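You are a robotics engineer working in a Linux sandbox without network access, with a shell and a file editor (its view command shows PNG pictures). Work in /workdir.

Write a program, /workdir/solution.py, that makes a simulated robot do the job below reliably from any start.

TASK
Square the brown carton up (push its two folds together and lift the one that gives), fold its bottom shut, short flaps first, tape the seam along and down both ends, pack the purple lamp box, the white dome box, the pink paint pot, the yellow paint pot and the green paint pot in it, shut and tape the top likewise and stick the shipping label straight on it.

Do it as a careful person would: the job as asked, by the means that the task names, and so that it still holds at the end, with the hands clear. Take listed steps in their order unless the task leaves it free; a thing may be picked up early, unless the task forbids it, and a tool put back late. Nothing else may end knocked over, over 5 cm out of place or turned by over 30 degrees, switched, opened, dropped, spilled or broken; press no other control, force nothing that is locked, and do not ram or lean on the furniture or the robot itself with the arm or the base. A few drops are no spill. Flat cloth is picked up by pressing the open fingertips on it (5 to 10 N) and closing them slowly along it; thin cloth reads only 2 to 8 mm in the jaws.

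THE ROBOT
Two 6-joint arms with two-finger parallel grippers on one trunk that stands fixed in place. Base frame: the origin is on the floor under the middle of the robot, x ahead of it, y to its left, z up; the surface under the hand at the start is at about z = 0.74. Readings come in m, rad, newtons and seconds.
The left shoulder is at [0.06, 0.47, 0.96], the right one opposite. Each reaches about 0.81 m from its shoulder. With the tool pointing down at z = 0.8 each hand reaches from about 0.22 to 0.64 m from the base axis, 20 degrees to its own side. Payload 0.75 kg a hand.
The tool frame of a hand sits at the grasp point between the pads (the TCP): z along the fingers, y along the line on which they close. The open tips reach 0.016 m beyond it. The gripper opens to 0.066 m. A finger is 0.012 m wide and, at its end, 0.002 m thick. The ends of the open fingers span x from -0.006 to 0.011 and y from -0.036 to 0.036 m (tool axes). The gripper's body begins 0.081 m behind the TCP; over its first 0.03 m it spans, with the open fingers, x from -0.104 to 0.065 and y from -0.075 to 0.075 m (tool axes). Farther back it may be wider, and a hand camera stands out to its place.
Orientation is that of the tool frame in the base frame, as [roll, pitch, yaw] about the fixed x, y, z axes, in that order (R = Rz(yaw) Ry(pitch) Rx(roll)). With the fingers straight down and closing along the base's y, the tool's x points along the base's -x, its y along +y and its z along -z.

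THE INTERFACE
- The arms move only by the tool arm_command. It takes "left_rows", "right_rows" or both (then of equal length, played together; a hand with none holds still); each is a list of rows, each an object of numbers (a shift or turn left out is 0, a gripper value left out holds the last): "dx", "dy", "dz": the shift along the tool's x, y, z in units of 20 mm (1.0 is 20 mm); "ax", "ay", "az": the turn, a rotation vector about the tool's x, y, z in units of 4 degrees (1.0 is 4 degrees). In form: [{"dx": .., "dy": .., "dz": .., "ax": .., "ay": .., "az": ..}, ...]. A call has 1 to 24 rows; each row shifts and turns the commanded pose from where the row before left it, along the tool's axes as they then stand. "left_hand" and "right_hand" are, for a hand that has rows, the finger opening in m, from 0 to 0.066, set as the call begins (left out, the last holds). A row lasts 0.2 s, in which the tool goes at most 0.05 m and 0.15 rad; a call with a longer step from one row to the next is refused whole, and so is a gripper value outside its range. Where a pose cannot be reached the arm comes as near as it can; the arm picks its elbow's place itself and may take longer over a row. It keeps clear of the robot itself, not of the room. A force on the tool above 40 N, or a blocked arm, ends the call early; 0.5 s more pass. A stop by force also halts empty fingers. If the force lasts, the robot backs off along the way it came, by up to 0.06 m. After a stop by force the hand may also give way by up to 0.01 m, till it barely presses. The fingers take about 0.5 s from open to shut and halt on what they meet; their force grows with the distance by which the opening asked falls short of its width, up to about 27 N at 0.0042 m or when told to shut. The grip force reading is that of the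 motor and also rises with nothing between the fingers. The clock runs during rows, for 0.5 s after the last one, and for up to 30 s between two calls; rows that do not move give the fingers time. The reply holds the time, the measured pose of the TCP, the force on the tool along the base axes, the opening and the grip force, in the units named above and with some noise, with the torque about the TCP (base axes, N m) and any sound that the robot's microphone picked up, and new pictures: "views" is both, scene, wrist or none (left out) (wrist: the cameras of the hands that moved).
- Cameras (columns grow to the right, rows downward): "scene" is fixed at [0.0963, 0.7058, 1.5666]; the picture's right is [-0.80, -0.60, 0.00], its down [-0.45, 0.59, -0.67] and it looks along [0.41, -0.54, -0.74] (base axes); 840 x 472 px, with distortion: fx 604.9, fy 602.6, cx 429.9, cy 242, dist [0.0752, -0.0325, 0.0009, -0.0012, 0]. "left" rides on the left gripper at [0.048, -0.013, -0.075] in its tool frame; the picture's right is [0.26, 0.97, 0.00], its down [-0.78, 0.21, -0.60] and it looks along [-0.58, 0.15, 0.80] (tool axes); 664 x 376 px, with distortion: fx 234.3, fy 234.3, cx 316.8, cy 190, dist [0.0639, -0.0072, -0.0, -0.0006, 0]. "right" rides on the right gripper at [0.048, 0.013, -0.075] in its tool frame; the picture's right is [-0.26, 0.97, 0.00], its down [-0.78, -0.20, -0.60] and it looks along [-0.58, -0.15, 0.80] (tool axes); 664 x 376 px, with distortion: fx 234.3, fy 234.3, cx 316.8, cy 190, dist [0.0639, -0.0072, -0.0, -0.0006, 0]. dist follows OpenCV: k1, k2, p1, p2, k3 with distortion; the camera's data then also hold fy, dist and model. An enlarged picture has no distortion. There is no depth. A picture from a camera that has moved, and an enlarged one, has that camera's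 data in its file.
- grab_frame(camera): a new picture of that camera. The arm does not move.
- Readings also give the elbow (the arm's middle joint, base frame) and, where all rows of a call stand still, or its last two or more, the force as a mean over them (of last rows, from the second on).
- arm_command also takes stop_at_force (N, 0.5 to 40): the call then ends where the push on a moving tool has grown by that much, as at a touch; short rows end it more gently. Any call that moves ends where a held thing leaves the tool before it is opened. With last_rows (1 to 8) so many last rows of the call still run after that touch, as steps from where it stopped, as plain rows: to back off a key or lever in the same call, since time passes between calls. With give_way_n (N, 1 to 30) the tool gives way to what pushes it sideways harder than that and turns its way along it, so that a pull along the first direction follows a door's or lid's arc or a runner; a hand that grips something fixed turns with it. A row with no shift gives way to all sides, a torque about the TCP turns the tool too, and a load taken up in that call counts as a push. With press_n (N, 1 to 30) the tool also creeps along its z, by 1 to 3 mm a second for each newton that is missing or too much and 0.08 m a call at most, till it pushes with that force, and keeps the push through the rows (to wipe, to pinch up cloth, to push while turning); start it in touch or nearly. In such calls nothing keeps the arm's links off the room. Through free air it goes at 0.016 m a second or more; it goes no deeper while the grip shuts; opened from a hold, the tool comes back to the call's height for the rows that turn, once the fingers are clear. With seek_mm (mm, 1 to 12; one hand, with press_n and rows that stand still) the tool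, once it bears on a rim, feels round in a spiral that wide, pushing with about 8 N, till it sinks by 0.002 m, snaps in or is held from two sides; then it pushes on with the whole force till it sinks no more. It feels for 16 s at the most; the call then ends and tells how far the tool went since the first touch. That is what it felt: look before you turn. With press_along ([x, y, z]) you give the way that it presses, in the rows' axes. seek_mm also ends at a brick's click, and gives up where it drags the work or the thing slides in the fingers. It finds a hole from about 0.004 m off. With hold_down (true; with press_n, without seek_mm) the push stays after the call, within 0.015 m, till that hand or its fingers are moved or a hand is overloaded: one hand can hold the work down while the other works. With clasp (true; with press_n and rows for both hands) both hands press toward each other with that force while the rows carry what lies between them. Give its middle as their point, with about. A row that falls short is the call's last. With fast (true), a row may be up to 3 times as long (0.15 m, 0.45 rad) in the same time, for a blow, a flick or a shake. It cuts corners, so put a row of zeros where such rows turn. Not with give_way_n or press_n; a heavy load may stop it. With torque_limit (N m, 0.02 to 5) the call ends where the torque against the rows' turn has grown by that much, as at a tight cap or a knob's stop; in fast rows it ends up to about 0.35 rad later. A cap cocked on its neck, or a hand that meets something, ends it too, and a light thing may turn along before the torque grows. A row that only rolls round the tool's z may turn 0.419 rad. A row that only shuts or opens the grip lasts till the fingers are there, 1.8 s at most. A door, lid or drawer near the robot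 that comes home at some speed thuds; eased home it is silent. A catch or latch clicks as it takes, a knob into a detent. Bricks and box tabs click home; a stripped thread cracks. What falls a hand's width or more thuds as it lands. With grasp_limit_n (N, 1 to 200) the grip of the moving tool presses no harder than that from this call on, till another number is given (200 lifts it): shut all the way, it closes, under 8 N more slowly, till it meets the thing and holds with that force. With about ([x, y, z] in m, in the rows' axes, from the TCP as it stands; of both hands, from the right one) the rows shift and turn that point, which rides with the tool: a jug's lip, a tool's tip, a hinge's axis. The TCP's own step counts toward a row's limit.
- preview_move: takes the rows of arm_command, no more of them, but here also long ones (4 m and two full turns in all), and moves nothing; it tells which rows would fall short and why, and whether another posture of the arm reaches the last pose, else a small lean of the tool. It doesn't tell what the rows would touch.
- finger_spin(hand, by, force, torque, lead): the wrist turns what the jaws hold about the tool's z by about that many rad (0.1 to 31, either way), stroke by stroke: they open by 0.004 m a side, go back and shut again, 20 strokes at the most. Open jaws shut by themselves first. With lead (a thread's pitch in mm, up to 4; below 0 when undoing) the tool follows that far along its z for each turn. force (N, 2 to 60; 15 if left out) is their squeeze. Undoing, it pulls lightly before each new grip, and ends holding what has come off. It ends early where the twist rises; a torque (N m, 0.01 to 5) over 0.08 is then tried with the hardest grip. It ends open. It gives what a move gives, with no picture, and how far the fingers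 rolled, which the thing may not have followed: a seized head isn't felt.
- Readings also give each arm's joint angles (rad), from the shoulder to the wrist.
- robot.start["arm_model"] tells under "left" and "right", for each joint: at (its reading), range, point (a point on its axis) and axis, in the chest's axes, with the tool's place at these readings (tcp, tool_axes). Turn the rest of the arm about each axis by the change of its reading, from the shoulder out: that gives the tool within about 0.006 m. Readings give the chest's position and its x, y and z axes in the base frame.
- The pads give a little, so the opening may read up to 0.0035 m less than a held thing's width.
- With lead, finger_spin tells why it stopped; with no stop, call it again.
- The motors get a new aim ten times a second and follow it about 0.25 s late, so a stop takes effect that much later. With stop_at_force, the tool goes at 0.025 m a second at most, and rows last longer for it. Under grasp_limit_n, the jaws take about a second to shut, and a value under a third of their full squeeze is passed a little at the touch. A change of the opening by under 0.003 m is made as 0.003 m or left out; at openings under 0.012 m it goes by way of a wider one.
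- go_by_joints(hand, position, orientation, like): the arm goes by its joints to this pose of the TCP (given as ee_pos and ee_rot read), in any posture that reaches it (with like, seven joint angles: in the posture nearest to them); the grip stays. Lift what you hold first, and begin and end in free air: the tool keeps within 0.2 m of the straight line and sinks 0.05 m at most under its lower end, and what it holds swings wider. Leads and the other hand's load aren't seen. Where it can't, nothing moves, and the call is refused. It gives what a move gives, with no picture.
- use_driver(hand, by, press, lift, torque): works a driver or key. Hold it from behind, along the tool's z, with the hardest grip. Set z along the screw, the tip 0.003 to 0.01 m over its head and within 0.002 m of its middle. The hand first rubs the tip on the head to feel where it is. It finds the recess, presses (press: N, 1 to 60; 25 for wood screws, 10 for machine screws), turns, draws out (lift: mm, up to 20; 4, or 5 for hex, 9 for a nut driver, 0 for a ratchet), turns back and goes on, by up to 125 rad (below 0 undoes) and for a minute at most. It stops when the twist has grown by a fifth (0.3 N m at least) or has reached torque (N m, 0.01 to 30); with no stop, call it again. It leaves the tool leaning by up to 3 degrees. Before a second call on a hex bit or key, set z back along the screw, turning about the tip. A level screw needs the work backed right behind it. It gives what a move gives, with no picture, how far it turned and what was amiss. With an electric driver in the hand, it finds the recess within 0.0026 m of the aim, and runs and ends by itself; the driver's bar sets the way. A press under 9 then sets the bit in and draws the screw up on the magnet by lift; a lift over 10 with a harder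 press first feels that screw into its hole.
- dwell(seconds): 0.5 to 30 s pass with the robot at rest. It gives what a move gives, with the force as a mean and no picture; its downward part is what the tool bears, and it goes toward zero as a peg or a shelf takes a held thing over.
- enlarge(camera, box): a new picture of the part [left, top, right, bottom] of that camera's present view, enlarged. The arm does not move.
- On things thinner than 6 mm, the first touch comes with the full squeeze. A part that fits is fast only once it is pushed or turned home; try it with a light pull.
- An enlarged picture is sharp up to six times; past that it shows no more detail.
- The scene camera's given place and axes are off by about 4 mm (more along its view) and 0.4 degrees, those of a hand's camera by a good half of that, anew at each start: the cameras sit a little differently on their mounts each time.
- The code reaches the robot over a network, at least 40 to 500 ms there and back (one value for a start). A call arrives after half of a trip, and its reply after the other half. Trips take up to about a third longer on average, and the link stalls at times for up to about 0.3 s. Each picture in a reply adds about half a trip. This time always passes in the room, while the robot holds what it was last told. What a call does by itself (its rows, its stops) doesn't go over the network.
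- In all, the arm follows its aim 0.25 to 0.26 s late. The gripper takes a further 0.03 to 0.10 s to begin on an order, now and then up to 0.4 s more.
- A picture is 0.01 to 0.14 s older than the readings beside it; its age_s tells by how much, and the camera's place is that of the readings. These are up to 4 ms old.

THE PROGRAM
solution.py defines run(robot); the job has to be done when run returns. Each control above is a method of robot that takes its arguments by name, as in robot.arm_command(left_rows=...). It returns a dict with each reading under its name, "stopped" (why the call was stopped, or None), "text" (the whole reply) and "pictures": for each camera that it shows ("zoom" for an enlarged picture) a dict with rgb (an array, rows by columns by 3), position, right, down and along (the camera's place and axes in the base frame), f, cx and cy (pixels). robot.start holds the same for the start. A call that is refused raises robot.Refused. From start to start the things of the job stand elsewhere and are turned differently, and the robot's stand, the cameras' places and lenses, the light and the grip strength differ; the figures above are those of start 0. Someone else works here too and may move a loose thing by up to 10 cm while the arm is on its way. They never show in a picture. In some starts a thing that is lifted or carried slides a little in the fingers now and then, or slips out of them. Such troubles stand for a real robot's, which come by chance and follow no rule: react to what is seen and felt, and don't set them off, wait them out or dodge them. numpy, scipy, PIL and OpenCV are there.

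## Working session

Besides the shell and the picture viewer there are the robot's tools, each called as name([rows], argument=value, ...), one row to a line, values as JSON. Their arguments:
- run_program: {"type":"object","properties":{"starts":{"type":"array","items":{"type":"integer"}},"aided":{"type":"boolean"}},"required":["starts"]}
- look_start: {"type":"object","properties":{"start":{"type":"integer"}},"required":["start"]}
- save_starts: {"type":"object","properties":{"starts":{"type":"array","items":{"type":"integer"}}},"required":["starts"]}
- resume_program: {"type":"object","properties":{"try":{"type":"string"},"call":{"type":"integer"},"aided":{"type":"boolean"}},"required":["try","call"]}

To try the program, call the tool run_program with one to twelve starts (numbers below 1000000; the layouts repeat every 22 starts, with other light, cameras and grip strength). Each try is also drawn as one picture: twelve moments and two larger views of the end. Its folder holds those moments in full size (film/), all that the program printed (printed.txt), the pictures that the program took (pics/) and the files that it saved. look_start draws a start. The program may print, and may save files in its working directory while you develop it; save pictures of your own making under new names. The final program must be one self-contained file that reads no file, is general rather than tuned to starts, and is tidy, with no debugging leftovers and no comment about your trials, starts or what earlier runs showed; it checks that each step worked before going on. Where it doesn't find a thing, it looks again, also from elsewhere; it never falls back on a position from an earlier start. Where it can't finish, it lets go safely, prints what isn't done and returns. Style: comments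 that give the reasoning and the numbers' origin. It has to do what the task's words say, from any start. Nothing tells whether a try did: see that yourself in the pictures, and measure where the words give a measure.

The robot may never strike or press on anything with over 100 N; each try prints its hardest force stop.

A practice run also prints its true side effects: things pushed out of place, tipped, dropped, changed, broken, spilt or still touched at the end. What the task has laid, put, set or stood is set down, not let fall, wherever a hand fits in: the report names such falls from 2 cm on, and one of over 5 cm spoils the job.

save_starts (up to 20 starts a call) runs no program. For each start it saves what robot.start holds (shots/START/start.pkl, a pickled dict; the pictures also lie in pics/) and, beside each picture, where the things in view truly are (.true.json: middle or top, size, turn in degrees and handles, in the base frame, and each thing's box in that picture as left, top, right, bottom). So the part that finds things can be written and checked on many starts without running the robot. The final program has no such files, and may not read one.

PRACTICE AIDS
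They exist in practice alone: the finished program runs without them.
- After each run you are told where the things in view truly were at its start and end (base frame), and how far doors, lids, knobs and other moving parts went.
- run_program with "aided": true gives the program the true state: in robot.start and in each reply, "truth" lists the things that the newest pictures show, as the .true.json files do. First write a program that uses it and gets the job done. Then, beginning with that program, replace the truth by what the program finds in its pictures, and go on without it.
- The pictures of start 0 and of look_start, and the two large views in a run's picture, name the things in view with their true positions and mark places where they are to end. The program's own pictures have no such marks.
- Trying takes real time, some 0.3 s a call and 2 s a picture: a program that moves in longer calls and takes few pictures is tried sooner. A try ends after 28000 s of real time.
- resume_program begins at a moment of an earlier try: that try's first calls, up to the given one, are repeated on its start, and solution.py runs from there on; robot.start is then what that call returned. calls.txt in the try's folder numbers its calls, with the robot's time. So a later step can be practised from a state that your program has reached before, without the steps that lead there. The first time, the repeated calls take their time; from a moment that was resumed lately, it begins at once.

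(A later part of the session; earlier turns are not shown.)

View /workdir/runs/084_start30/pics/462_left.png

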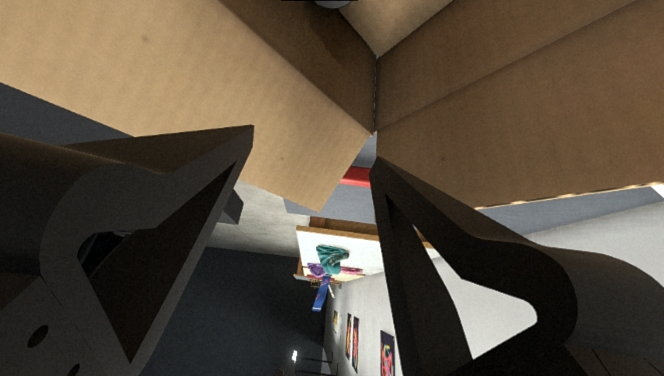

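View /workdir/runs/084_start30/pics/466_zoom.png

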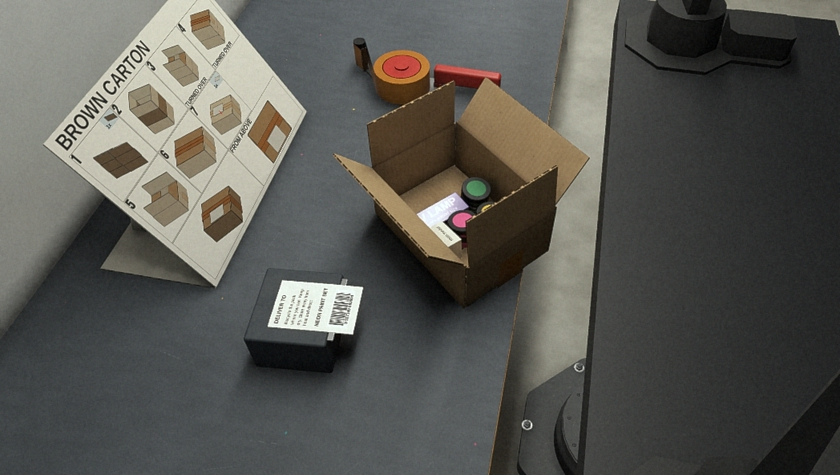

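```bash
cd /workdir && grep -n "SIZES\b" src/f_see.py | head -3; sed -n 1,110p src/f_see.py; grep -h "HELD.*placed" runs/08[1-4]_*/log.txt | sed 's/n=.*tilt/tilt/' | sort | cut -c1-90
```

```text
6:SIZES = {"lamp": (105, 36, 32), "dome": (52, 52, 40), "pink": (46, 46, 40), "yellow": (46, 46, 40),
8:HEIGHTS = {"gun": 0.029, "label": 0.075, **{name: SIZES[name][2] / 2000 for name in ("lamp", "dome", "pink", "yellow", "green")}}
31:OUTLINES = {name: rectangle((-a / 2, a / 2), (-b / 2, b / 2), c / 2, c) for name, (a, b, c) in SIZES.items()}


# ---------------------------------------------------------- finding things
# A thing is known by the colour and the outline of its top. Sizes (mm) are measured on pictures.

SIZES = {"lamp": (105, 36, 32), "dome": (52, 52, 40), "pink": (46, 46, 40), "yellow": (46, 46, 40),
         "green": (46, 46, 40), "label": (76, 114, 0)}
HEIGHTS = {"gun": 0.029, "label": 0.075, **{name: SIZES[name][2] / 2000 for name in ("lamp", "dome", "pink", "yellow", "green")}}
SYMMETRY = {"lamp": 180, "dome": 90, "pink": 10, "yellow": 10, "green": 10, "label": 180, "gun": 360}
# Hue (degrees), how far it may be off, and the least saturation. The other things are white.
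COLOURS = {"pink": (-23, 14, 0.3), "yellow": (48, 9, 0.42), "green": (136, 25, 0.24), "lamp": (270, 22, 0.16), "gun": (2, 9, 0.25)}


def rectangle(x, y, top, drop):
    """An outline as rows of point, outward direction and the depth of the side below it."""
    rows = []
    for out in (X, Y, -X, -Y):
        along = np.cross(Z, out)
        half = vec(np.ptp(x), np.ptp(y), 0) / 2000
        length = abs(along @ half) - 0.004
        for t in np.linspace(-length, length, int(length / 0.004) + 3):
            rows.append(np.r_[vec(np.mean(x), np.mean(y), top) / 1000 + out * half + along * t, out, drop / 1000])
    return np.array(rows)


def circle(x, y, top, radius, angles=np.arange(0, 360, 15)):
    out = turn(Z, angles) @ X
    return np.c_[(vec(x, y, top) + out * radius) / 1000, out, np.zeros(len(out))]


OUTLINES = {name: rectangle((-a / 2, a / 2), (-b / 2, b / 2), c / 2, c) for name, (a, b, c) in SIZES.items()}
OUTLINES.update({pot: circle(0, 0, 20, 16.5) for pot in ("pink", "yellow", "green")})
OUTLINES["gun"] = np.r_[rectangle((-153, -23.5), (-28.5, -6), 16, 42), circle(35, 9.3, 26, 35.5)]
ANCHORS = {"gun": vec(-0.088, -0.017, 0)}        # the gun's coloured patch is its handle


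def likeness(view, name):
    """A picture that steps up by about 1 from the surroundings to a thing's colour."""
    rgb = cv2.GaussianBlur(view.rgb.astype(np.float32) / 255, (0, 0), 0.7)
    if name not in COLOURS:
        return np.log(np.maximum(rgb.min(2), 0.2)) / 0.4
    hue, spread, least = COLOURS[name]
    h, s, v = cv2.split(cv2.cvtColor(rgb, cv2.COLOR_RGB2HSV))
    near = (spread - np.abs((h - hue + 180) % 360 - 180)) / 4
    return 1.5 * np.clip(np.min([near + 0.5, (s - least) / 0.16 + 0.5, (v - 0.18) / 0.1], axis=0), 0, 1)


def patches(view, name, image, height):
    """The middles of the patches in a picture that could be this thing, with its middle at that height."""
    top, found = height + OUTLINES[name][0, 2], []
    area = 0.003 if name == "gun" else np.prod(np.ptp(OUTLINES[name][:, :2], axis=0))
    for level in [0.7] if name in COLOURS else np.log([0.8, 0.62, 0.48]) / 0.4:
        mask = cv2.morphologyEx((image > level).astype(np.uint8), cv2.MORPH_OPEN, np.ones((2, 2)))
        for contour in cv2.findContours(mask, cv2.RETR_EXTERNAL, cv2.CHAIN_APPROX_SIMPLE)[0]:
            hull = cv2.convexHull(contour)[:, 0]
            if len(hull) > 3 and (view.rays(hull)[:, 2] < -0.1).all():
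                (x, y), sides, _ = cv2.minAreaRect(view.at_height(hull, top)[:, :2].astype(np.float32))
                if (0.3 < np.prod(sides) / area < 4 and 0.19 < x < 0.8 and abs(y) < 0.8
                        and all(np.hypot(x - p[0], y - p[1]) > 0.01 for p in found)):
                    found.append(vec(x, y, height))
    return found


def contrast(view, images, outline, poses, width):
    """For each pose, how much of the outline has a likeness just within it and not just without."""
    points, out = poses[:, None](outline[:, :3]), apply(poses.R[:, None], outline[:, 3:6])
    # A side that faces the camera may have the colour too, so there the thing ends at the side's foot.
    faced = ((view.pose.p - points) * out).sum(-1) > 0
    inner, outer = (view.project(p.reshape(-1, 3)) for p in (
        points - out * width, points + out * width - Z * (faced * outline[:, 6])[..., None]))
    steps = np.max([view.sample(image, inner) - view.sample(image, outer) for image in images], axis=0).reshape(faced.shape)
    # A fifth of the outline may be off the picture at no loss.
    return np.nansum(np.tanh(steps), axis=1) / np.maximum(np.isfinite(steps).sum(1), 0.8 * len(outline))


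def fit_thing(view, images, name, middle):
    """The pose near this middle at which the thing's outline fits best, and how well (0 to 1)."""
    outline, anchor = OUTLINES[name], ANCHORS.get(name, np.zeros(3))
    pixel = np.linalg.norm(middle - view.pose.p) / view.focal[0]
    yaw, yaws = 0.0, np.arange(0, SYMMETRY[name], 6.0) if SYMMETRY[name] > 10 else np.zeros(1)
    for step in (0.005, 0.002, 0.001, 0.0005):
        dx, dy, turns = grid(np.arange(-3, 4) * step, np.arange(-3, 4) * step, yaw + yaws)
        poses = Pose(middle + np.c_[dx, dy, 0 * dx], turn(Z, turns))
        best = contrast(view, images, outline, poses * Pose(-anchor), max(step, pixel)).argmax()
        middle, yaw, yaws = poses.p[best], turns[best], np.arange(-3, 4) * step * 300 * (len(yaws) > 1)
    if name == "label":
        yaw = yaw % 180 - 180         # its free end, along its -y, is the one toward the robot
    pose = Pose(middle, turn(Z, yaw)) * Pose(-anchor)
    return contrast(view, images, outline, pose[None], max(0.002, 1.5 * pixel))[0], pose


def find_thing(name, views, last=None):
    """The thing's pose from the view that shows it best, or None. It is likelier to be near its last pose."""
    best, height = (0.5, None), last.p[2] if last else TABLE + HEIGHTS[name]
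    for view in views:
        image = likeness(view, name)
        fits = [fit_thing(view, [image], name, middle) for middle in patches(view, name, image, height)]
        if last:
            fits.append(fit_thing(view, [image], name, last(ANCHORS.get(name, np.zeros(3)))))
        if last and name in COLOURS and max(fit for fit, _ in fits) < 0.75:
            # Glare bleaches a glossy top, so where the thing was, white may stand in for its colour.
            fit, pose = fit_thing(view, [image, likeness(view, "white")], name, last(ANCHORS.get(name, np.zeros(3))))
            fits.append((fit - 0.15, pose))
        for fit, pose in fits:
            best = max(best, (fit - (last.gap(pose)[0] if last else 0), pose), key=lambda found: found[0])
    if last and best[1]:
        alike = best[1] * Pose(R=turn(Z, np.arange(0, 360, SYMMETRY[name])))
        return alike[np.argmax(alike.R[:, :, 0] @ last.R[:, 0])]
    return best[1]

   HELD dome placed tilt=0 yaw=140.0 deck=[ 21. -59. -71.]
   HELD dome placed tilt=1 yaw=-134.0 deck=[ 24. -52. -73.]
   HELD dome placed tilt=1 yaw=-40.0 deck=[ 20. -60. -69.]
   HELD dome placed tilt=1 yaw=-41.0 deck=[ 23. -58. -72.]
   HELD dome placed tilt=1 yaw=135.0 deck=[ 21. -58. -67.]
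   HELD dome placed tilt=1 yaw=140.0 deck=[ 21. -60. -71.]
   HELD green placed tilt=0 yaw=152.0 deck=[331. -15. 189.]
   HELD green placed tilt=0 yaw=84.0 deck=[-23.  60. -76.]
   HELD green placed tilt=1 yaw=-136.0 deck=[356. -18. 117.]
   HELD green placed tilt=1 yaw=-157.0 deck=[422. -20. -52.]
   HELD green placed tilt=1 yaw=-161.0 deck=[-31.  54. -66.]
   HELD green placed tilt=1 yaw=104.0 deck=[-27.  58. -73.]
   HELD green placed tilt=1 yaw=125.0 deck=[-28.  56. -71.]
   HELD green placed tilt=1 yaw=140.0 deck=[-31.  55. -68.]
   HELD green placed tilt=1 yaw=161.0 deck=[352. -18.  15.]
   HELD green placed tilt=2 yaw=78.0 deck=[-26.  56. -72.]
   HELD lamp placed tilt=0 yaw=-130.0 deck=[-31. -29. -81.]
   HELD lamp placed tilt=0 yaw=-130.0 deck=[-41. -30. -77.]
   HELD lamp placed tilt=0 yaw=-134.0 deck=[-32. -27. -76.]
   HELD lamp placed tilt=0 yaw=-60.0 deck=[-340.   -9.   98.]
   HELD lamp placed tilt=0 yaw=-90.0 deck=[-292.   -9.   93.]
   HELD lamp placed tilt=1 yaw=-120.0 deck=[-466.  -15.  -92.]
   HELD lamp placed tilt=1 yaw=-121.0 deck=[-346.  -10.  127.]
   HELD lamp placed tilt=1 yaw=-129.0 deck=[-39. -28. -79.]
   HELD lamp placed tilt=1 yaw=-135.0 deck=[-32. -29. -72.]
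   HELD lamp placed tilt=1 yaw=-60.0 deck=[-314.  -17.  -11.]
   HELD lamp placed tilt=1 yaw=119.0 deck=[-317.  -10.   19.]
   HELD lamp placed tilt=1 yaw=180.0 deck=[-252.  -15.   67.]
   HELD lamp placed tilt=1 yaw=50.0 deck=[-39. -33. -68.]
   HELD lamp placed tilt=1 yaw=90.0 deck=[-231.  -12.  196.]
   HELD lamp placed tilt=1 yaw=90.0 deck=[-296.  -12.  -20.]
   HELD pink placed tilt=0 yaw=-112.0 deck=[ 17.  -6. -73.]
   HELD pink placed tilt=0 yaw=-3.0 deck=[447. -14. -71.]
   HELD pink placed tilt=0 yaw=43.0 deck=[ 19. -11. -70.]
   HELD pink placed tilt=1 yaw=-137.0 deck=[509. -18.  19.]
   HELD pink placed tilt=1 yaw=-160.0 deck=[467. -15. -33.]
   HELD pink placed tilt=1 yaw=-89.0 deck=[ 20.  -6. -71.]
   HELD pink placed tilt=1 yaw=-91.0 deck=[384. -15. -72.]
   HELD pink placed tilt=1 yaw=157.0 deck=[ 24.  -7. -74.]
   HELD pink placed tilt=1 yaw=178.0 deck=[ 21.  -9. -69.]
   HELD pink placed tilt=1 yaw=18.0 deck=[ 14.  -8. -72.]
   HELD pink placed tilt=1 yaw=22.0 deck=[521. -20. -19.]
   HELD pink placed tilt=1 yaw=6.0 deck=[303. -19.  97.]
   HELD yellow placed tilt=0 yaw=134.0 deck=[ 25.  38. -74.]
   HELD yellow placed tilt=1 yaw=-137.0 deck=[ 371.  -21. -272.]
   HELD yellow placed tilt=1 yaw=172.0 deck=[ 27.  40. -74.]
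   HELD yellow placed tilt=1 yaw=57.0 deck=[350. -18.  17.]
   HELD yellow placed tilt=1 yaw=66.0 deck=[ 20.  38. -71.]
   HELD yellow placed tilt=1 yaw=99.0 deck=[ 30.  39. -79.]
   HELD yellow placed tilt=2 yaw=102.0 deck=[ 23.  39. -66.]
   HELD yellow placed tilt=2 yaw=108.0 deck=[ 22.  43. -70.]
```

```bash
cd /workdir && grep -n "def viewing" -A22 src/d_calib.py; sed -n 110,209p src/f_see.py; grep "flap \|lags\|CARTON" runs/084_start31/log.txt | grep -A3 "^lags" | cut -c1-150 | head -50
```

```text
71:def viewing(hand, p, target, roll=0):
72-    """The tool's pose at p with the target in a clear part of the hand camera's picture."""
73-    sight = unit(target - p)
74-    # The fingers leave the picture clear about 20 degrees off their own direction.
75-    return Pose(p, turn(sight, -SENSE[hand] * roll) @ axes_zx(sight, (SHOULDER[hand] - p) * [1, 1, 0] - Z * 0.2) @ turn(Y, 20))
76-
77-
78-def calibration_postures(arm, middle):
79-    """Postures that show the carton to the hand's camera, with the wrist bent and rolled differently."""
80-    side, found = -SENSE[arm.hand], []
81-    for x, y, z, roll in ((0.30, 0.20, 1.08, 0), (0.50, 0.22, 1.02, 40), (0.48, 0.30, 0.93, -10),
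82-                          (0.40, 0.14, 1.00, -50), (0.30, 0.16, 0.94, 20), (0.30, 0.32, 1.00, 70)):
83-        found += postures(arm.hand, viewing(arm.hand, vec(x, side * y + 0.5 * middle[1], z), middle, roll))[:1]
84-    return [q for q in found if arm.slack(q) > 0.1 and q[4] > 0.15]
85-
86-
87-class Calibration:
88-    """The errors of joints, shoulders and cameras, and the flat carton's place, as fitted to some views."""
89-
90-    # How far each unknown is expected to be off: cameras from the job's description, arms as measured.
91-    ARM = np.r_[np.radians([2, 0.7, 0.7, 4, 2, 4]), 0.004, 0.004, 0.002, [0.002] * 3, [0.004] * 3]
92-    SPREAD = np.r_[ARM, ARM, 0.004, 0.004, 0.007, [0.007] * 3, 0.05, 0.05, 0.3]
93-


def find_notice(views):
    """The foot of the instruction sheet that stands at the back of the table: 420 mm of white edge."""
    edge = np.array([(0, y, 0, -1, 0, 0, 0) for y in np.linspace(-0.205, 0.205, 30)])
    x, y, yaw = grid(np.arange(0.55, 0.95, 0.005), np.arange(-0.2, 0.21, 0.02), np.arange(-20, 21, 2))
    poses = Pose(np.c_[x, y, 0 * x + TABLE], turn(Z, yaw))
    fits = np.max([contrast(view, [likeness(view, "white")], edge, poses, 0.005) for view in views], axis=0)
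    return poses[fits.argmax()] if fits.max() > 0.5 else None


# ------------------------------------------------------- finding the carton

class Silhouette:
    """A view's card-coloured pixels, redrawn as a small picture without distortion round a point."""
    SIZE, FIELD = 256, 0.3            # pixels, and metres to either side of that point

    def __init__(self, view, middle, backdrop, covers, things):
        """backdrop is a view of the same camera with the carton painted out.

        covers are boxes that may hide card, and things are boxes that may also look like it."""
        self.eye = Pose(view.pose.p, axes_zy(middle - view.pose.p, -Z))
        self.focal = self.SIZE / 2 * np.linalg.norm(middle - view.pose.p) / self.FIELD
        self.card, lit = self.redraw(view)
        front = [slab for slab in covers + things if np.linalg.norm(slab.pose.p - self.eye.p) < np.linalg.norm(middle - self.eye.p) + 0.15]
        hidden, alike = (cv2.dilate(mask, np.ones((5, 5))) for mask in (
            self.draw(front), np.maximum(self.draw(things), np.minimum(2 * self.redraw(backdrop)[0], 1))))
        # Brown proves nothing in front of wood or tape; its lack proves nothing in deep shade or behind something.
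        self.known = self.card * (1 - alike) + (1 - self.card) * cv2.erode(lit, np.ones((3, 3))) * (1 - hidden)

    def redraw(self, view):
        """How brown and how well lit each pixel is, from 0 to 1."""
        row, column = grid(*[(np.arange(self.SIZE) - self.SIZE / 2) / self.focal] * 2)
        uv = view.project(self.eye(np.c_[column, row, 0 * row + 1])).reshape(self.SIZE, self.SIZE, 2).astype(np.float32)
        layers = np.dstack([(brownness(view.rgb) - 0.25) / 0.4, (view.rgb.max(2) - 45.0) / 20]).clip(0, 1).astype(np.float32)
        return cv2.split(cv2.remap(cv2.GaussianBlur(layers, (0, 0), 0.4 * view.focal[0] / self.focal), uv, None, cv2.INTER_LINEAR))

    def draw(self, slabs, fine=3):
        picture = np.zeros((self.SIZE * fine,) * 2, np.uint8)
        for corners in self.eye.inv()(np.array([slab.corners() for slab in slabs]).reshape(-1, 8, 3)):
            if corners[:, 2].min() > 0.02:
                uv = (corners[:, :2] / corners[:, 2:] * self.focal + self.SIZE / 2 + 0.5) * fine - 0.5
                cv2.fillConvexPoly(picture, cv2.convexHull(np.rint(uv * 16).astype(np.int32)), 255, cv2.LINE_8, 4)
        return cv2.resize(picture, (self.SIZE,) * 2, interpolation=cv2.INTER_AREA).astype(np.float32) / 255

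    def misfit(self, slabs, blur):
        difference = cv2.GaussianBlur(((self.draw(slabs) - self.card) * self.known).astype(np.float32), (0, 0), blur)
        return difference[::int(blur), ::int(blur)].ravel() * int(blur)

    def disagreement(self, carton):
        """The area where the carton is drawn on no card, or card is left over beside it, as a share of its own."""
        drawn = self.draw(carton.slabs())
        near = cv2.dilate(drawn, np.ones((21, 21))) * self.known
        return (np.abs(drawn - self.card) * near).sum() / ((drawn * np.maximum(self.known, 0.4)).sum() + 1)


def fit_carton(carton, silhouette):
    """Slide, turn and shear the carton, and swing its long upper flaps, till it covers just the card in the picture."""
    def varied(x):
        pose = carton.pose.turned(Z, x[2], carton.middle.p).shifted((x[0] / 1000, x[1] / 1000, 0))
        return Carton(pose, carton.opened + x[3] * shears, carton.flaps).folded(
            {flap: carton.flaps[flap] + angle for flap, angle in zip(free, x[4:])})

    def misfit(x, blur):
        return silhouette.misfit(varied(x).slabs(), blur)

    free = [(wall, carton.end_up) for wall in LONG_WALLS if carton.stands and carton.flaps[wall, carton.end_up] != 90]
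    shears = carton.opened > FLAT and not carton.shut
    x, steps = np.zeros(4 + len(free)), np.r_[2, 2, 0.8, 1, [2] * len(free)]
    stiffness = np.r_[0.001, 0.001, 0.003, 0.1, [0.02] * len(free)]       # a weak pull toward what is expected
    for blur in (12, 12, 8, 8, 5, 0, 3, 3, 1.5, 1.5):
        if not blur:
            # A flap that is far from where it should be gives no slope to follow, so each is tried all round.
            for k, flap in enumerate(free, 4):
                tries = np.r_[x[k], np.arange(-70, 100, 15) - carton.flaps[flap]]
                x[k] = min(tries, key=lambda a: np.sum(misfit(np.r_[x[:k], a, x[k + 1:]], 3) ** 2) + stiffness[k] * a * a)
            continue
        now = misfit(x, blur)
        slopes = np.array([misfit(x + step, blur) - misfit(x - step, blur) for step in np.diag(steps)]) / (2 * steps[:, None])
        held = stiffness + (np.arange(len(x)) > 2) * 100 * (blur > 5)
        x -= np.linalg.solve(slopes @ slopes.T + np.diag(held), slopes @ now + stiffness * x)
    return varied(x)


def seek_carton(carton, silhouette):
    """Guesses for a carton that is not as it was left: tipped a quarter turn, swung, sheared and slid."""
    guesses, score = [], (2 * silhouette.card - 1) * silhouette.known
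    for tip, yaw, opened in zip(*grid([0, -90, 90], np.arange(-60, 61, 20), [SQUARE] if carton.shut else [FLAT, 20, 45, 70, 90, 110])):
        guess = Carton(Pose(R=turn(Z, yaw) @ carton.pose.R @ turn(X, tip)), opened, carton.flaps)
        if not carton.shut and max(guess.pose.R[2, 1], -guess.pose.R[2, 2]) < 0.7:
            continue                  # an open tube looks the same either way up
        lowest = min(slab.corners()[:, 2].min() for slab in guess.slabs())
        guess.pose = guess.pose.shifted((carton.middle.p - guess.middle.p) * [1, 1, 0] + Z * (TABLE - lowest))
        match = cv2.matchTemplate(np.pad(score, 56), silhouette.draw(guess.slabs()), cv2.TM_CCORR)
        row, column = np.array(np.unravel_index(match.argmax(), match.shape)) - 56
        ray = silhouette.eye.R @ vec(column, row, silhouette.focal)
        spot = silhouette.eye.p + ray * (carton.middle.p - silhouette.eye.p)[2] / ray[2]
        guess.pose = guess.pose.shifted(spot - carton.middle.p)
        guesses.append((match.max(), guess))
    return [guess for _, guess in sorted(guesses, key=lambda found: -found[0])[:6]]
lags [5.  7.5] [0. 0.]
lags [-0.8  1.5] [3.  4.5]
   CARTON  n=133: c=[0.324, -0.077, 0.876] yaw=-48.0 tilt=90 Fb=0 Lb=152 Rb=152 Lt=0 Rt=-0 Bw=91 Lw=89 Rw=89
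flap left back 0.77 [[-0.4, 0.7, -0.5], [-0.4, 0.7, -0.5], [-0.4, 0.7, -0.5], [-0.4, 0.7, -0.5], [-0.3, 0.6, -0.7], [-0.3, 0.6, -0.7]]
flap right front 0.37 [[0.0, -0.6, -0.8], [0.0, -0.6, -0.8], [0.0, -0.6, -0.8], [0.0, -0.6, -0.8], [0.0, -0.6, -0.8], [0.0, -0.6, -0.8]]
lags [7.8 7. ] [0. 0.]
   CARTON  n=148: c=[0.327, -0.076, 0.876] yaw=-47.0 tilt=90 Bb=86 Fb=90 Lb=93 Rb=93 Ft=-0 Bw=92 Lw=88 Rw=88
   CARTON  n=162: c=[0.326, -0.076, 0.877] yaw=-47.0 tilt=90 Bb=90 Fb=90 Lb=93 Rb=93 Ft=1 Lt=0 Bw=92 Lw=88
   CARTON  n=194: c=[0.325, -0.076, 0.876] yaw=-47.0 tilt=90 Bb=90 Fb=90 Lb=93 Rb=93 Bt=-0 Bw=92 Lw=88
--
lags [8.2 7.8] [0. 0.]
   CARTON  n=279: c=[0.453, 0.06, 0.792] yaw=-44.0 tilt=90 Bb=90 Fb=90 Bt=-71 Ft=-69 Lt=5 Rt=-0 Bw=92
flap left left 1.47 [[-0.5, 0.0, -0.9], [-0.5, -0.0, -0.9], [-0.5, 0.0, -0.9], [-0.5, -0.0, -0.9], [-0.5, 0.0, -0.9], [-0.5, 0.0, -0.9], [-0.3, 0.0, -
flap right right 1.35 [[0.7, -0.4, -0.5], [0.7, -0.3, -0.6], [0.7, -0.3, -0.6], [0.6, -0.2, -0.8], [0.5, -0.2, -0.9], [0.3, -0.2, -0.9], [0.3, -0.2, -
lags [8.6 6.6] [0. 0.]
lags [-3.4  0.9] [5.2 4. ]
   CARTON  n=407: c=[0.453, 0.061, 0.792] yaw=-44.0 tilt=90 Bb=90 Fb=90 Lb=90 Rb=90 Lt=157 Rt=148 Lw=88 Rw=88
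flap left front 0.79 [[-0.4, 0.7, -0.5], [-0.4, 0.7, -0.5], [-0.4, 0.7, -0.5], [-0.4, 0.7, -0.5], [-0.4, 0.7, -0.5], [-0.3, 0.7, -0.6], [-0.2, 0.6, -0
flap right back 1.25 [[-0.2, -0.6, -0.8], [-0.2, -0.6, -0.8], [-0.2, -0.6, -0.8], [-0.2, -0.6, -0.8], [-0.2, -0.6, -0.8], [-0.2, -0.6, -0.8], [-0.2, -
lags [6.7 6.1] [0. 0.]
   CARTON  n=428: c=[0.453, 0.061, 0.792] yaw=-44.0 tilt=90 Bb=90 Fb=90 Bt=90 Ft=86 Lt=96 Rt=93 Bw=92 Lw=88
   CARTON  n=446: c=[0.453, 0.062, 0.792] yaw=-44.0 tilt=90 Bb=90 Fb=90 Lb=90 Bt=90 Ft=90 Lt=96 Bw=92 Lw=88
   CARTON  n=474: c=[0.452, 0.062, 0.792] yaw=-44.0 tilt=90 Fb=90 Lb=90 Bt=90 Ft=90 Lt=96 Rt=93 Lw=88
```

```bash
cd /workdir && grep -l "left the tool" runs/*/log.txt; grep -h "^TROUBLE" runs/0[78]*/log.txt | sed 's/^TROUBLE [0-9]* //' | cut -c1-60 | sort | uniq -c | sort -rn | head -40; for f in $(grep -l "left the tool" runs/*/log.txt); do echo $f; grep -B3 -A8 "left the tool" $f | grep -v "^flap\|^  carry" | cut -c1-170 | head -16; done | head -80
```

```text
runs/070_start11/log.txt
runs/076_start14/log.txt
runs/079_start14/log.txt
runs/084_start24/log.txt
     11 the tape does not take tape:175 lay_strip:151 start_strip:12
      6 the carton is not as it should be look_round:230 see_carton:
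      5 the carton is not as it should be look_round:227 see_carton:
      5 neither hand can move the lamp pack:119 carry:87 plan_carry:
      4 there is no room to square the carton square:209 plan_squari
      4 the lamp was moved pack:119 carry:89 pick_up:55 see_thing:24
      3 there is no room to square the carton stand_up:116 square:19
      3 the carton is not as it should be tape:175 lay_strip:145 hol
      3 a move was stopped (stopped in row 12 (left hand): the force
      2 the gun hangs too low in the jaws tape:175 lay_strip:150 all
      2 the green was not found square:205 clear:104 carry:54 see_th
      2 neither hand can move the lamp clear:104 carry:50 plan_carry
      1 the tape was not cut tape:175 lay_strip:166 cut_strip:135
      1 the tape does not take tape:152 lay_strip:128 start_strip:10
      1 the tape does not take tape:147 lay_strip:123 start_strip:95
      1 the right hand cannot reach [0.439 0.006 0.769] square:220 s
      1 the right hand cannot reach [0.423 0.18  1.033] tape:175 lay
      1 the right hand cannot reach [0.42  0.181 1.032] tape:175 lay
      1 the right hand cannot reach [0.419 0.182 1.034] tape:175 lay
      1 the right hand cannot reach [0.258 0.195 1.034] tape:175 lay
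      1 the right hand cannot reach [0.225 0.153 1.074] tape:175 lay
      1 the right hand cannot reach [0.216 0.162 1.062] tape:175 lay
      1 the right hand cannot reach [ 0.456 -0.097  1.12 ] tape:175 
      1 the right arm would not go by its joints (it found no way th
      1 the lamp was moved square:181 clear:103 carry:54 see_thing:2
      1 the lamp is not in the right hand as it should be square:181
      1 the gun was moved tape:175 lay_strip:147 take_gun:77 see_thi
      1 the green was not found square:205 clear:104 carry:60 see_th
      1 the green was moved pack:119 carry:89 pick_up:55 see_thing:2
      1 the carton was moved fold_long_flaps:75 push_flaps:40 confir
      1 the carton is not as it should be square:188 see_carton:185
      1 a move was stopped (stopped in row 7 (right hand): the arm w
      1 a move was stopped (stopped in row 5 (right hand): the held 
      1 a move was stopped (stopped in row 5 (right hand): the force
      1 a move was stopped (stopped in row 4 (right hand): the held 
      1 a move was stopped (stopped in row 17 (left hand): the arm w
      1 a move was stopped (stopped in row 16 (left hand): the arm w
      1 a move was stopped (stopped in row 15 (left hand): the arm w
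      1 a move was stopped (stopped in row 11 (right hand): the forc
      1 a move was stopped (stopped in row 10 (left hand): the held 
runs/070_start11/log.txt
  [ -0.102   0.012 -98.      0.     -7.   ] n=154 roller=[-104.6   -0.3   17.8] pitch=-97 t6=-0.41 F=[-2. -6. -0.] gunc=[ 3. -1.  5.] w=0.0217 C=[0.323, -0.077, 0.876] -4
  [ -0.03    0.018 -90.      0.     -7.   ] n=156 roller=[-31.5   1.9  16.6] pitch=-89 t6=-0.27 F=[-0.  5. -2.] gunc=[ 3. -2.  4.] w=0.0217 C=[0.323, -0.077, 0.876] -47.0
hold 0.966211515352174 (0.02, -0.064, 0) [-0.3265  0.4897 -0.8084] [0.6516 0.5773 1.2439 0.6413 1.136  1.1575]
   call 158 stopped in row 10 (left hand): the held thing left the tool; the commanded pose is now the measured one ['stopped in row 10 (left hand): the held thing left t
TROUBLE 159 a move was stopped (stopped in row 10 (left hand): the held thing left the tool; the commanded pose is now the measured one) tape:90 hold_down:38 press_on:25 
[trouble] n=159 t=486.9
   l p=[0.415 0.094 0.998] e=[-1 -1 -1] a=[ 0.   0.  -0.1] F=[-5  5 -1] w=0.0 eq=[0.1 0.1 0.  0.  0.  0. ] q=[0.7  0.37 1.33 0.31 1.17 0.81]
   r p=[ 0.436 -0.064  1.129] e=[-2  1 12] a=[ 1.3 -0.4 -0.3] F=[-1  0 -2] w=0.0217 eq=[ 0.4 -0.7 -0.7  2.8 -0.3 -2.1] q=[ 0.88  0.03  1.83  1.09 -0.17 -1.06]
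   CARTON  n=159: c=[0.374, -0.015, 0.876] yaw=-43.0 tilt=90 Bb=74 Fb=54 Lb=93 Rb=93 Bw=92 Lw=88 Rw=88
Traceback (most recent call last):
  File "/workdir/src/p_job.py", line 36, in attempt
    return step(*arguments)
  File "/workdir/src/l_tape.py", line 90, in tape
--
    ~~~~~~~~~~~~~~~^^^^^^^^^^^^^^^
  File "/workdir/src/b_rig.py", line 140, in after_stop
runs/076_start14/log.txt
   SAW lamp 30 [-0.4  0.3  0. ] err (array([-0.3,  1.4,  0. ]), np.float64(0.2))
   HELD lamp gripped n=35/35 w=0.0352 in tool=[ 6. -2. 18.] tilt=0 yaw=80.0
   SAW lamp 36 [1. 0. 0.] err (array([0.7, 1.4, 0. ]), np.float64(0.1))
   call 37 stopped in row 5 (right hand): the held thing left the tool; the commanded pose is now the measured one ['stopped in row 5 (right hand): the held thing left th
TROUBLE 38 a move was stopped (stopped in row 5 (right hand): the held thing left the tool; the commanded pose is now the measured one) square:205 clear:104 carry:64 move
[trouble] n=38 t=113.0
   l p=[0.366 0.408 1.093] e=[-3  2  2] a=[-0.1 -0.4  0. ] F=[2 0 1] w=0.066 eq=[-0.3 -0.8  0.5  0.1 -0.1 -0.3] q=[ 0.2  -0.31  1.81  0.    1.4  -0.07]
   r p=[ 0.377 -0.365  0.84 ] e=[-1  0  0] a=[-0.2  0.2  0.4] F=[ 0  0 -3] w=0.0 eq=[ 0.1  0.   0.  -0.1  0.2 -0.2] q=[ 0.32  0.19  2.14  0.01  0.81 -1.09]
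   CARTON  n=38: (old) c=[0.461, -0.016, 0.742] yaw=-74.0 tilt=0 Bb=0 Fb=0 Lb=0 Rb=-0 Bt=0 Rt=-0 Bw=178 Rw=2
   SAW n=42 d=0.010 moved=0 mid=[ 0.483 -0.098  0.747] open=2.0  | err=[-1.4 -0.   0.1] [ 0.1 -0.   0.1] true open=2 
   ROUND lamp 44 moved None true [-5.  4.  0.]
SAVED square_0_1 after call 44
squaring -0.015 0.0 0.0 0.1 2.312888787962679
runs/079_start14/log.txt
GRIP -28 -8 -22 c [-1.  3.  0.] [0.1, 2.2, 2.6, 2.5, 9.5] 0.0216 8.1
GRIP -30 -5 -16 c [-1.  2.  0.] [0.2, 2.2, 2.0, 2.3, 5.9] 0.0216 8.1
GRIP -30 -11 -16 c [-1.  2.  0.] [-0.3, 1.4, 1.6, 1.7, 9.1] 0.0216 8.1
   call 485 stopped in row 3 (right hand): the held thing left the tool; the commanded pose is now the measured one ['stopped in row 3 (right hand): the held thing left t
Traceback (most recent call last):
  File "/workdir/dev/dv.py", line 170, in run
    try: f(robot)
         ~^^^^^^^
  File "solution.py", line 20, in run
    g.move(right=take.shifted(Z*0.12),speed=0.2); o.append(dr(g))
    ~~~~~~^^^^^^^^^^^^^^^^^^^^^^^^^^^^^^^^^^^^^^
  File "/workdir/src/b_rig.py", line 183, in move
--
    ~~~~~~~~~~~~~~~^^^^^^^^^^^^^^^
  File "/workdir/src/b_rig.py", line 145, in after_stop
    raise Trouble(f"a move was stopped ({reply['stopped'] or 'out of reach'})")
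runs/084_start24/log.txt
   SAW lamp 30 [-1.   0.5  0. ] err (array([ 1.8, -0.7,  0. ]), np.float64(-0.2))
   HELD lamp gripped n=32/32 w=0.0353 in tool=[ 5.  4. 18.] tilt=0 yaw=-107.0
   SAW lamp 33 [-2.5 -0.5  0. ] err (array([ 2.3, -2.2,  0. ]), np.float64(-0.2))
   call 34 stopped in row 4 (right hand): the held thing left the tool; the commanded pose is now the measured one ['stopped in row 4 (right hand): the held thing left th
TROUBLE 35 a move was stopped (stopped in row 4 (right hand): the held thing left the tool; the commanded pose is now the measured one) square:216 clear:113 carry:89 pick
[trouble] n=35 t=107.4
   l p=[0.314 0.651 1.092] e=[-3 -1  0] a=[-0.  -0.4  0.2] F=[1 0 1] w=0.066 eq=[-0.4 -0.8  0.9  0.3 -0.4 -0.2] q=[-0.61 -0.31  1.81 -0.01  1.39 -0.  ]
   r p=[ 0.308 -0.336  0.835] e=[0 0 1] a=[0.1 0.1 0.1] F=[ 0  1 -4] w=0.0 eq=[ 0.  -0.1  0.   0.2  0.2 -0.2] q=[ 0.49  0.07  2.33  0.    0.75 -0.8 ]
   CARTON  n=35: c=[0.37, 0.014, 0.742] yaw=-81.0 tilt=0 Bb=0 Fb=0 Rb=0 Bt=0 Rt=-0 Bw=178 Rw=2
   SAW n=39 d=0.019 moved=1 mid=[ 0.383 -0.068  0.747] open=2.0  | err=[ 0.1 -0.4 -0. ] [ 0.  -0.   0.5] true open=2 
SAVED square_0_1 after call 41
squaring 0.045 0.075 7.0 0.7 3.153223168972007
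clear lamp [ 0.3048 -0.3415  0.756 ] [ 0.2921 -0.38    0.756 ] 0.1621699295682189
```

```bash
cd /workdir; ls; wc -l src/*.py dev/*.py
```

```text
bak
dev
pics
runs
shots
solution.py
src
st
start0
v
   270 src/a_core.py
   231 src/b_rig.py
   130 src/c_carton.py
   148 src/d_calib.py
   220 src/e_plan.py
   209 src/f_see.py
   277 src/g_cell.py
   123 src/h_carry.py
   230 src/i_square.py
   172 src/j_turn.py
    75 src/k_flaps.py
   234 src/l_tape.py
    84 src/m_label.py
    84 src/p_job.py
    57 dev/an1.py
    46 dev/an2.py
    12 dev/an3.py
    20 dev/an4.py
    15 dev/build.py
    14 dev/dry.py
    17 dev/dups.py
   203 dev/dv.py
    49 dev/e_flaps.py
    25 dev/e_gun.py
    32 dev/e_stand.py
     4 dev/ed.py
     6 dev/full.py
    17 dev/give.py
    29 dev/lay.py
    68 dev/lib0.py
    17 dev/mklay.py
    12 dev/mont.py
    94 dev/mot.py
     8 dev/see.py
    10 dev/see2.py
    49 dev/sim.py
    83 dev/station.py
    27 dev/station2.py
    17 dev/sv.py
     9 dev/t1.py
    14 dev/t_all.py
    13 dev/t_dis.py
    22 dev/t_fr.py
    26 dev/t_gun.py
    18 dev/t_gun2.py
    17 dev/t_gun3.py
    11 dev/t_gun4.py
    21 dev/t_gun5.py
    21 dev/t_pack.py
    33 dev/t_see.py
    17 dev/t_sil.py
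    13 dev/t_sq.py
    13 dev/t_ws.py
  3666 total
```

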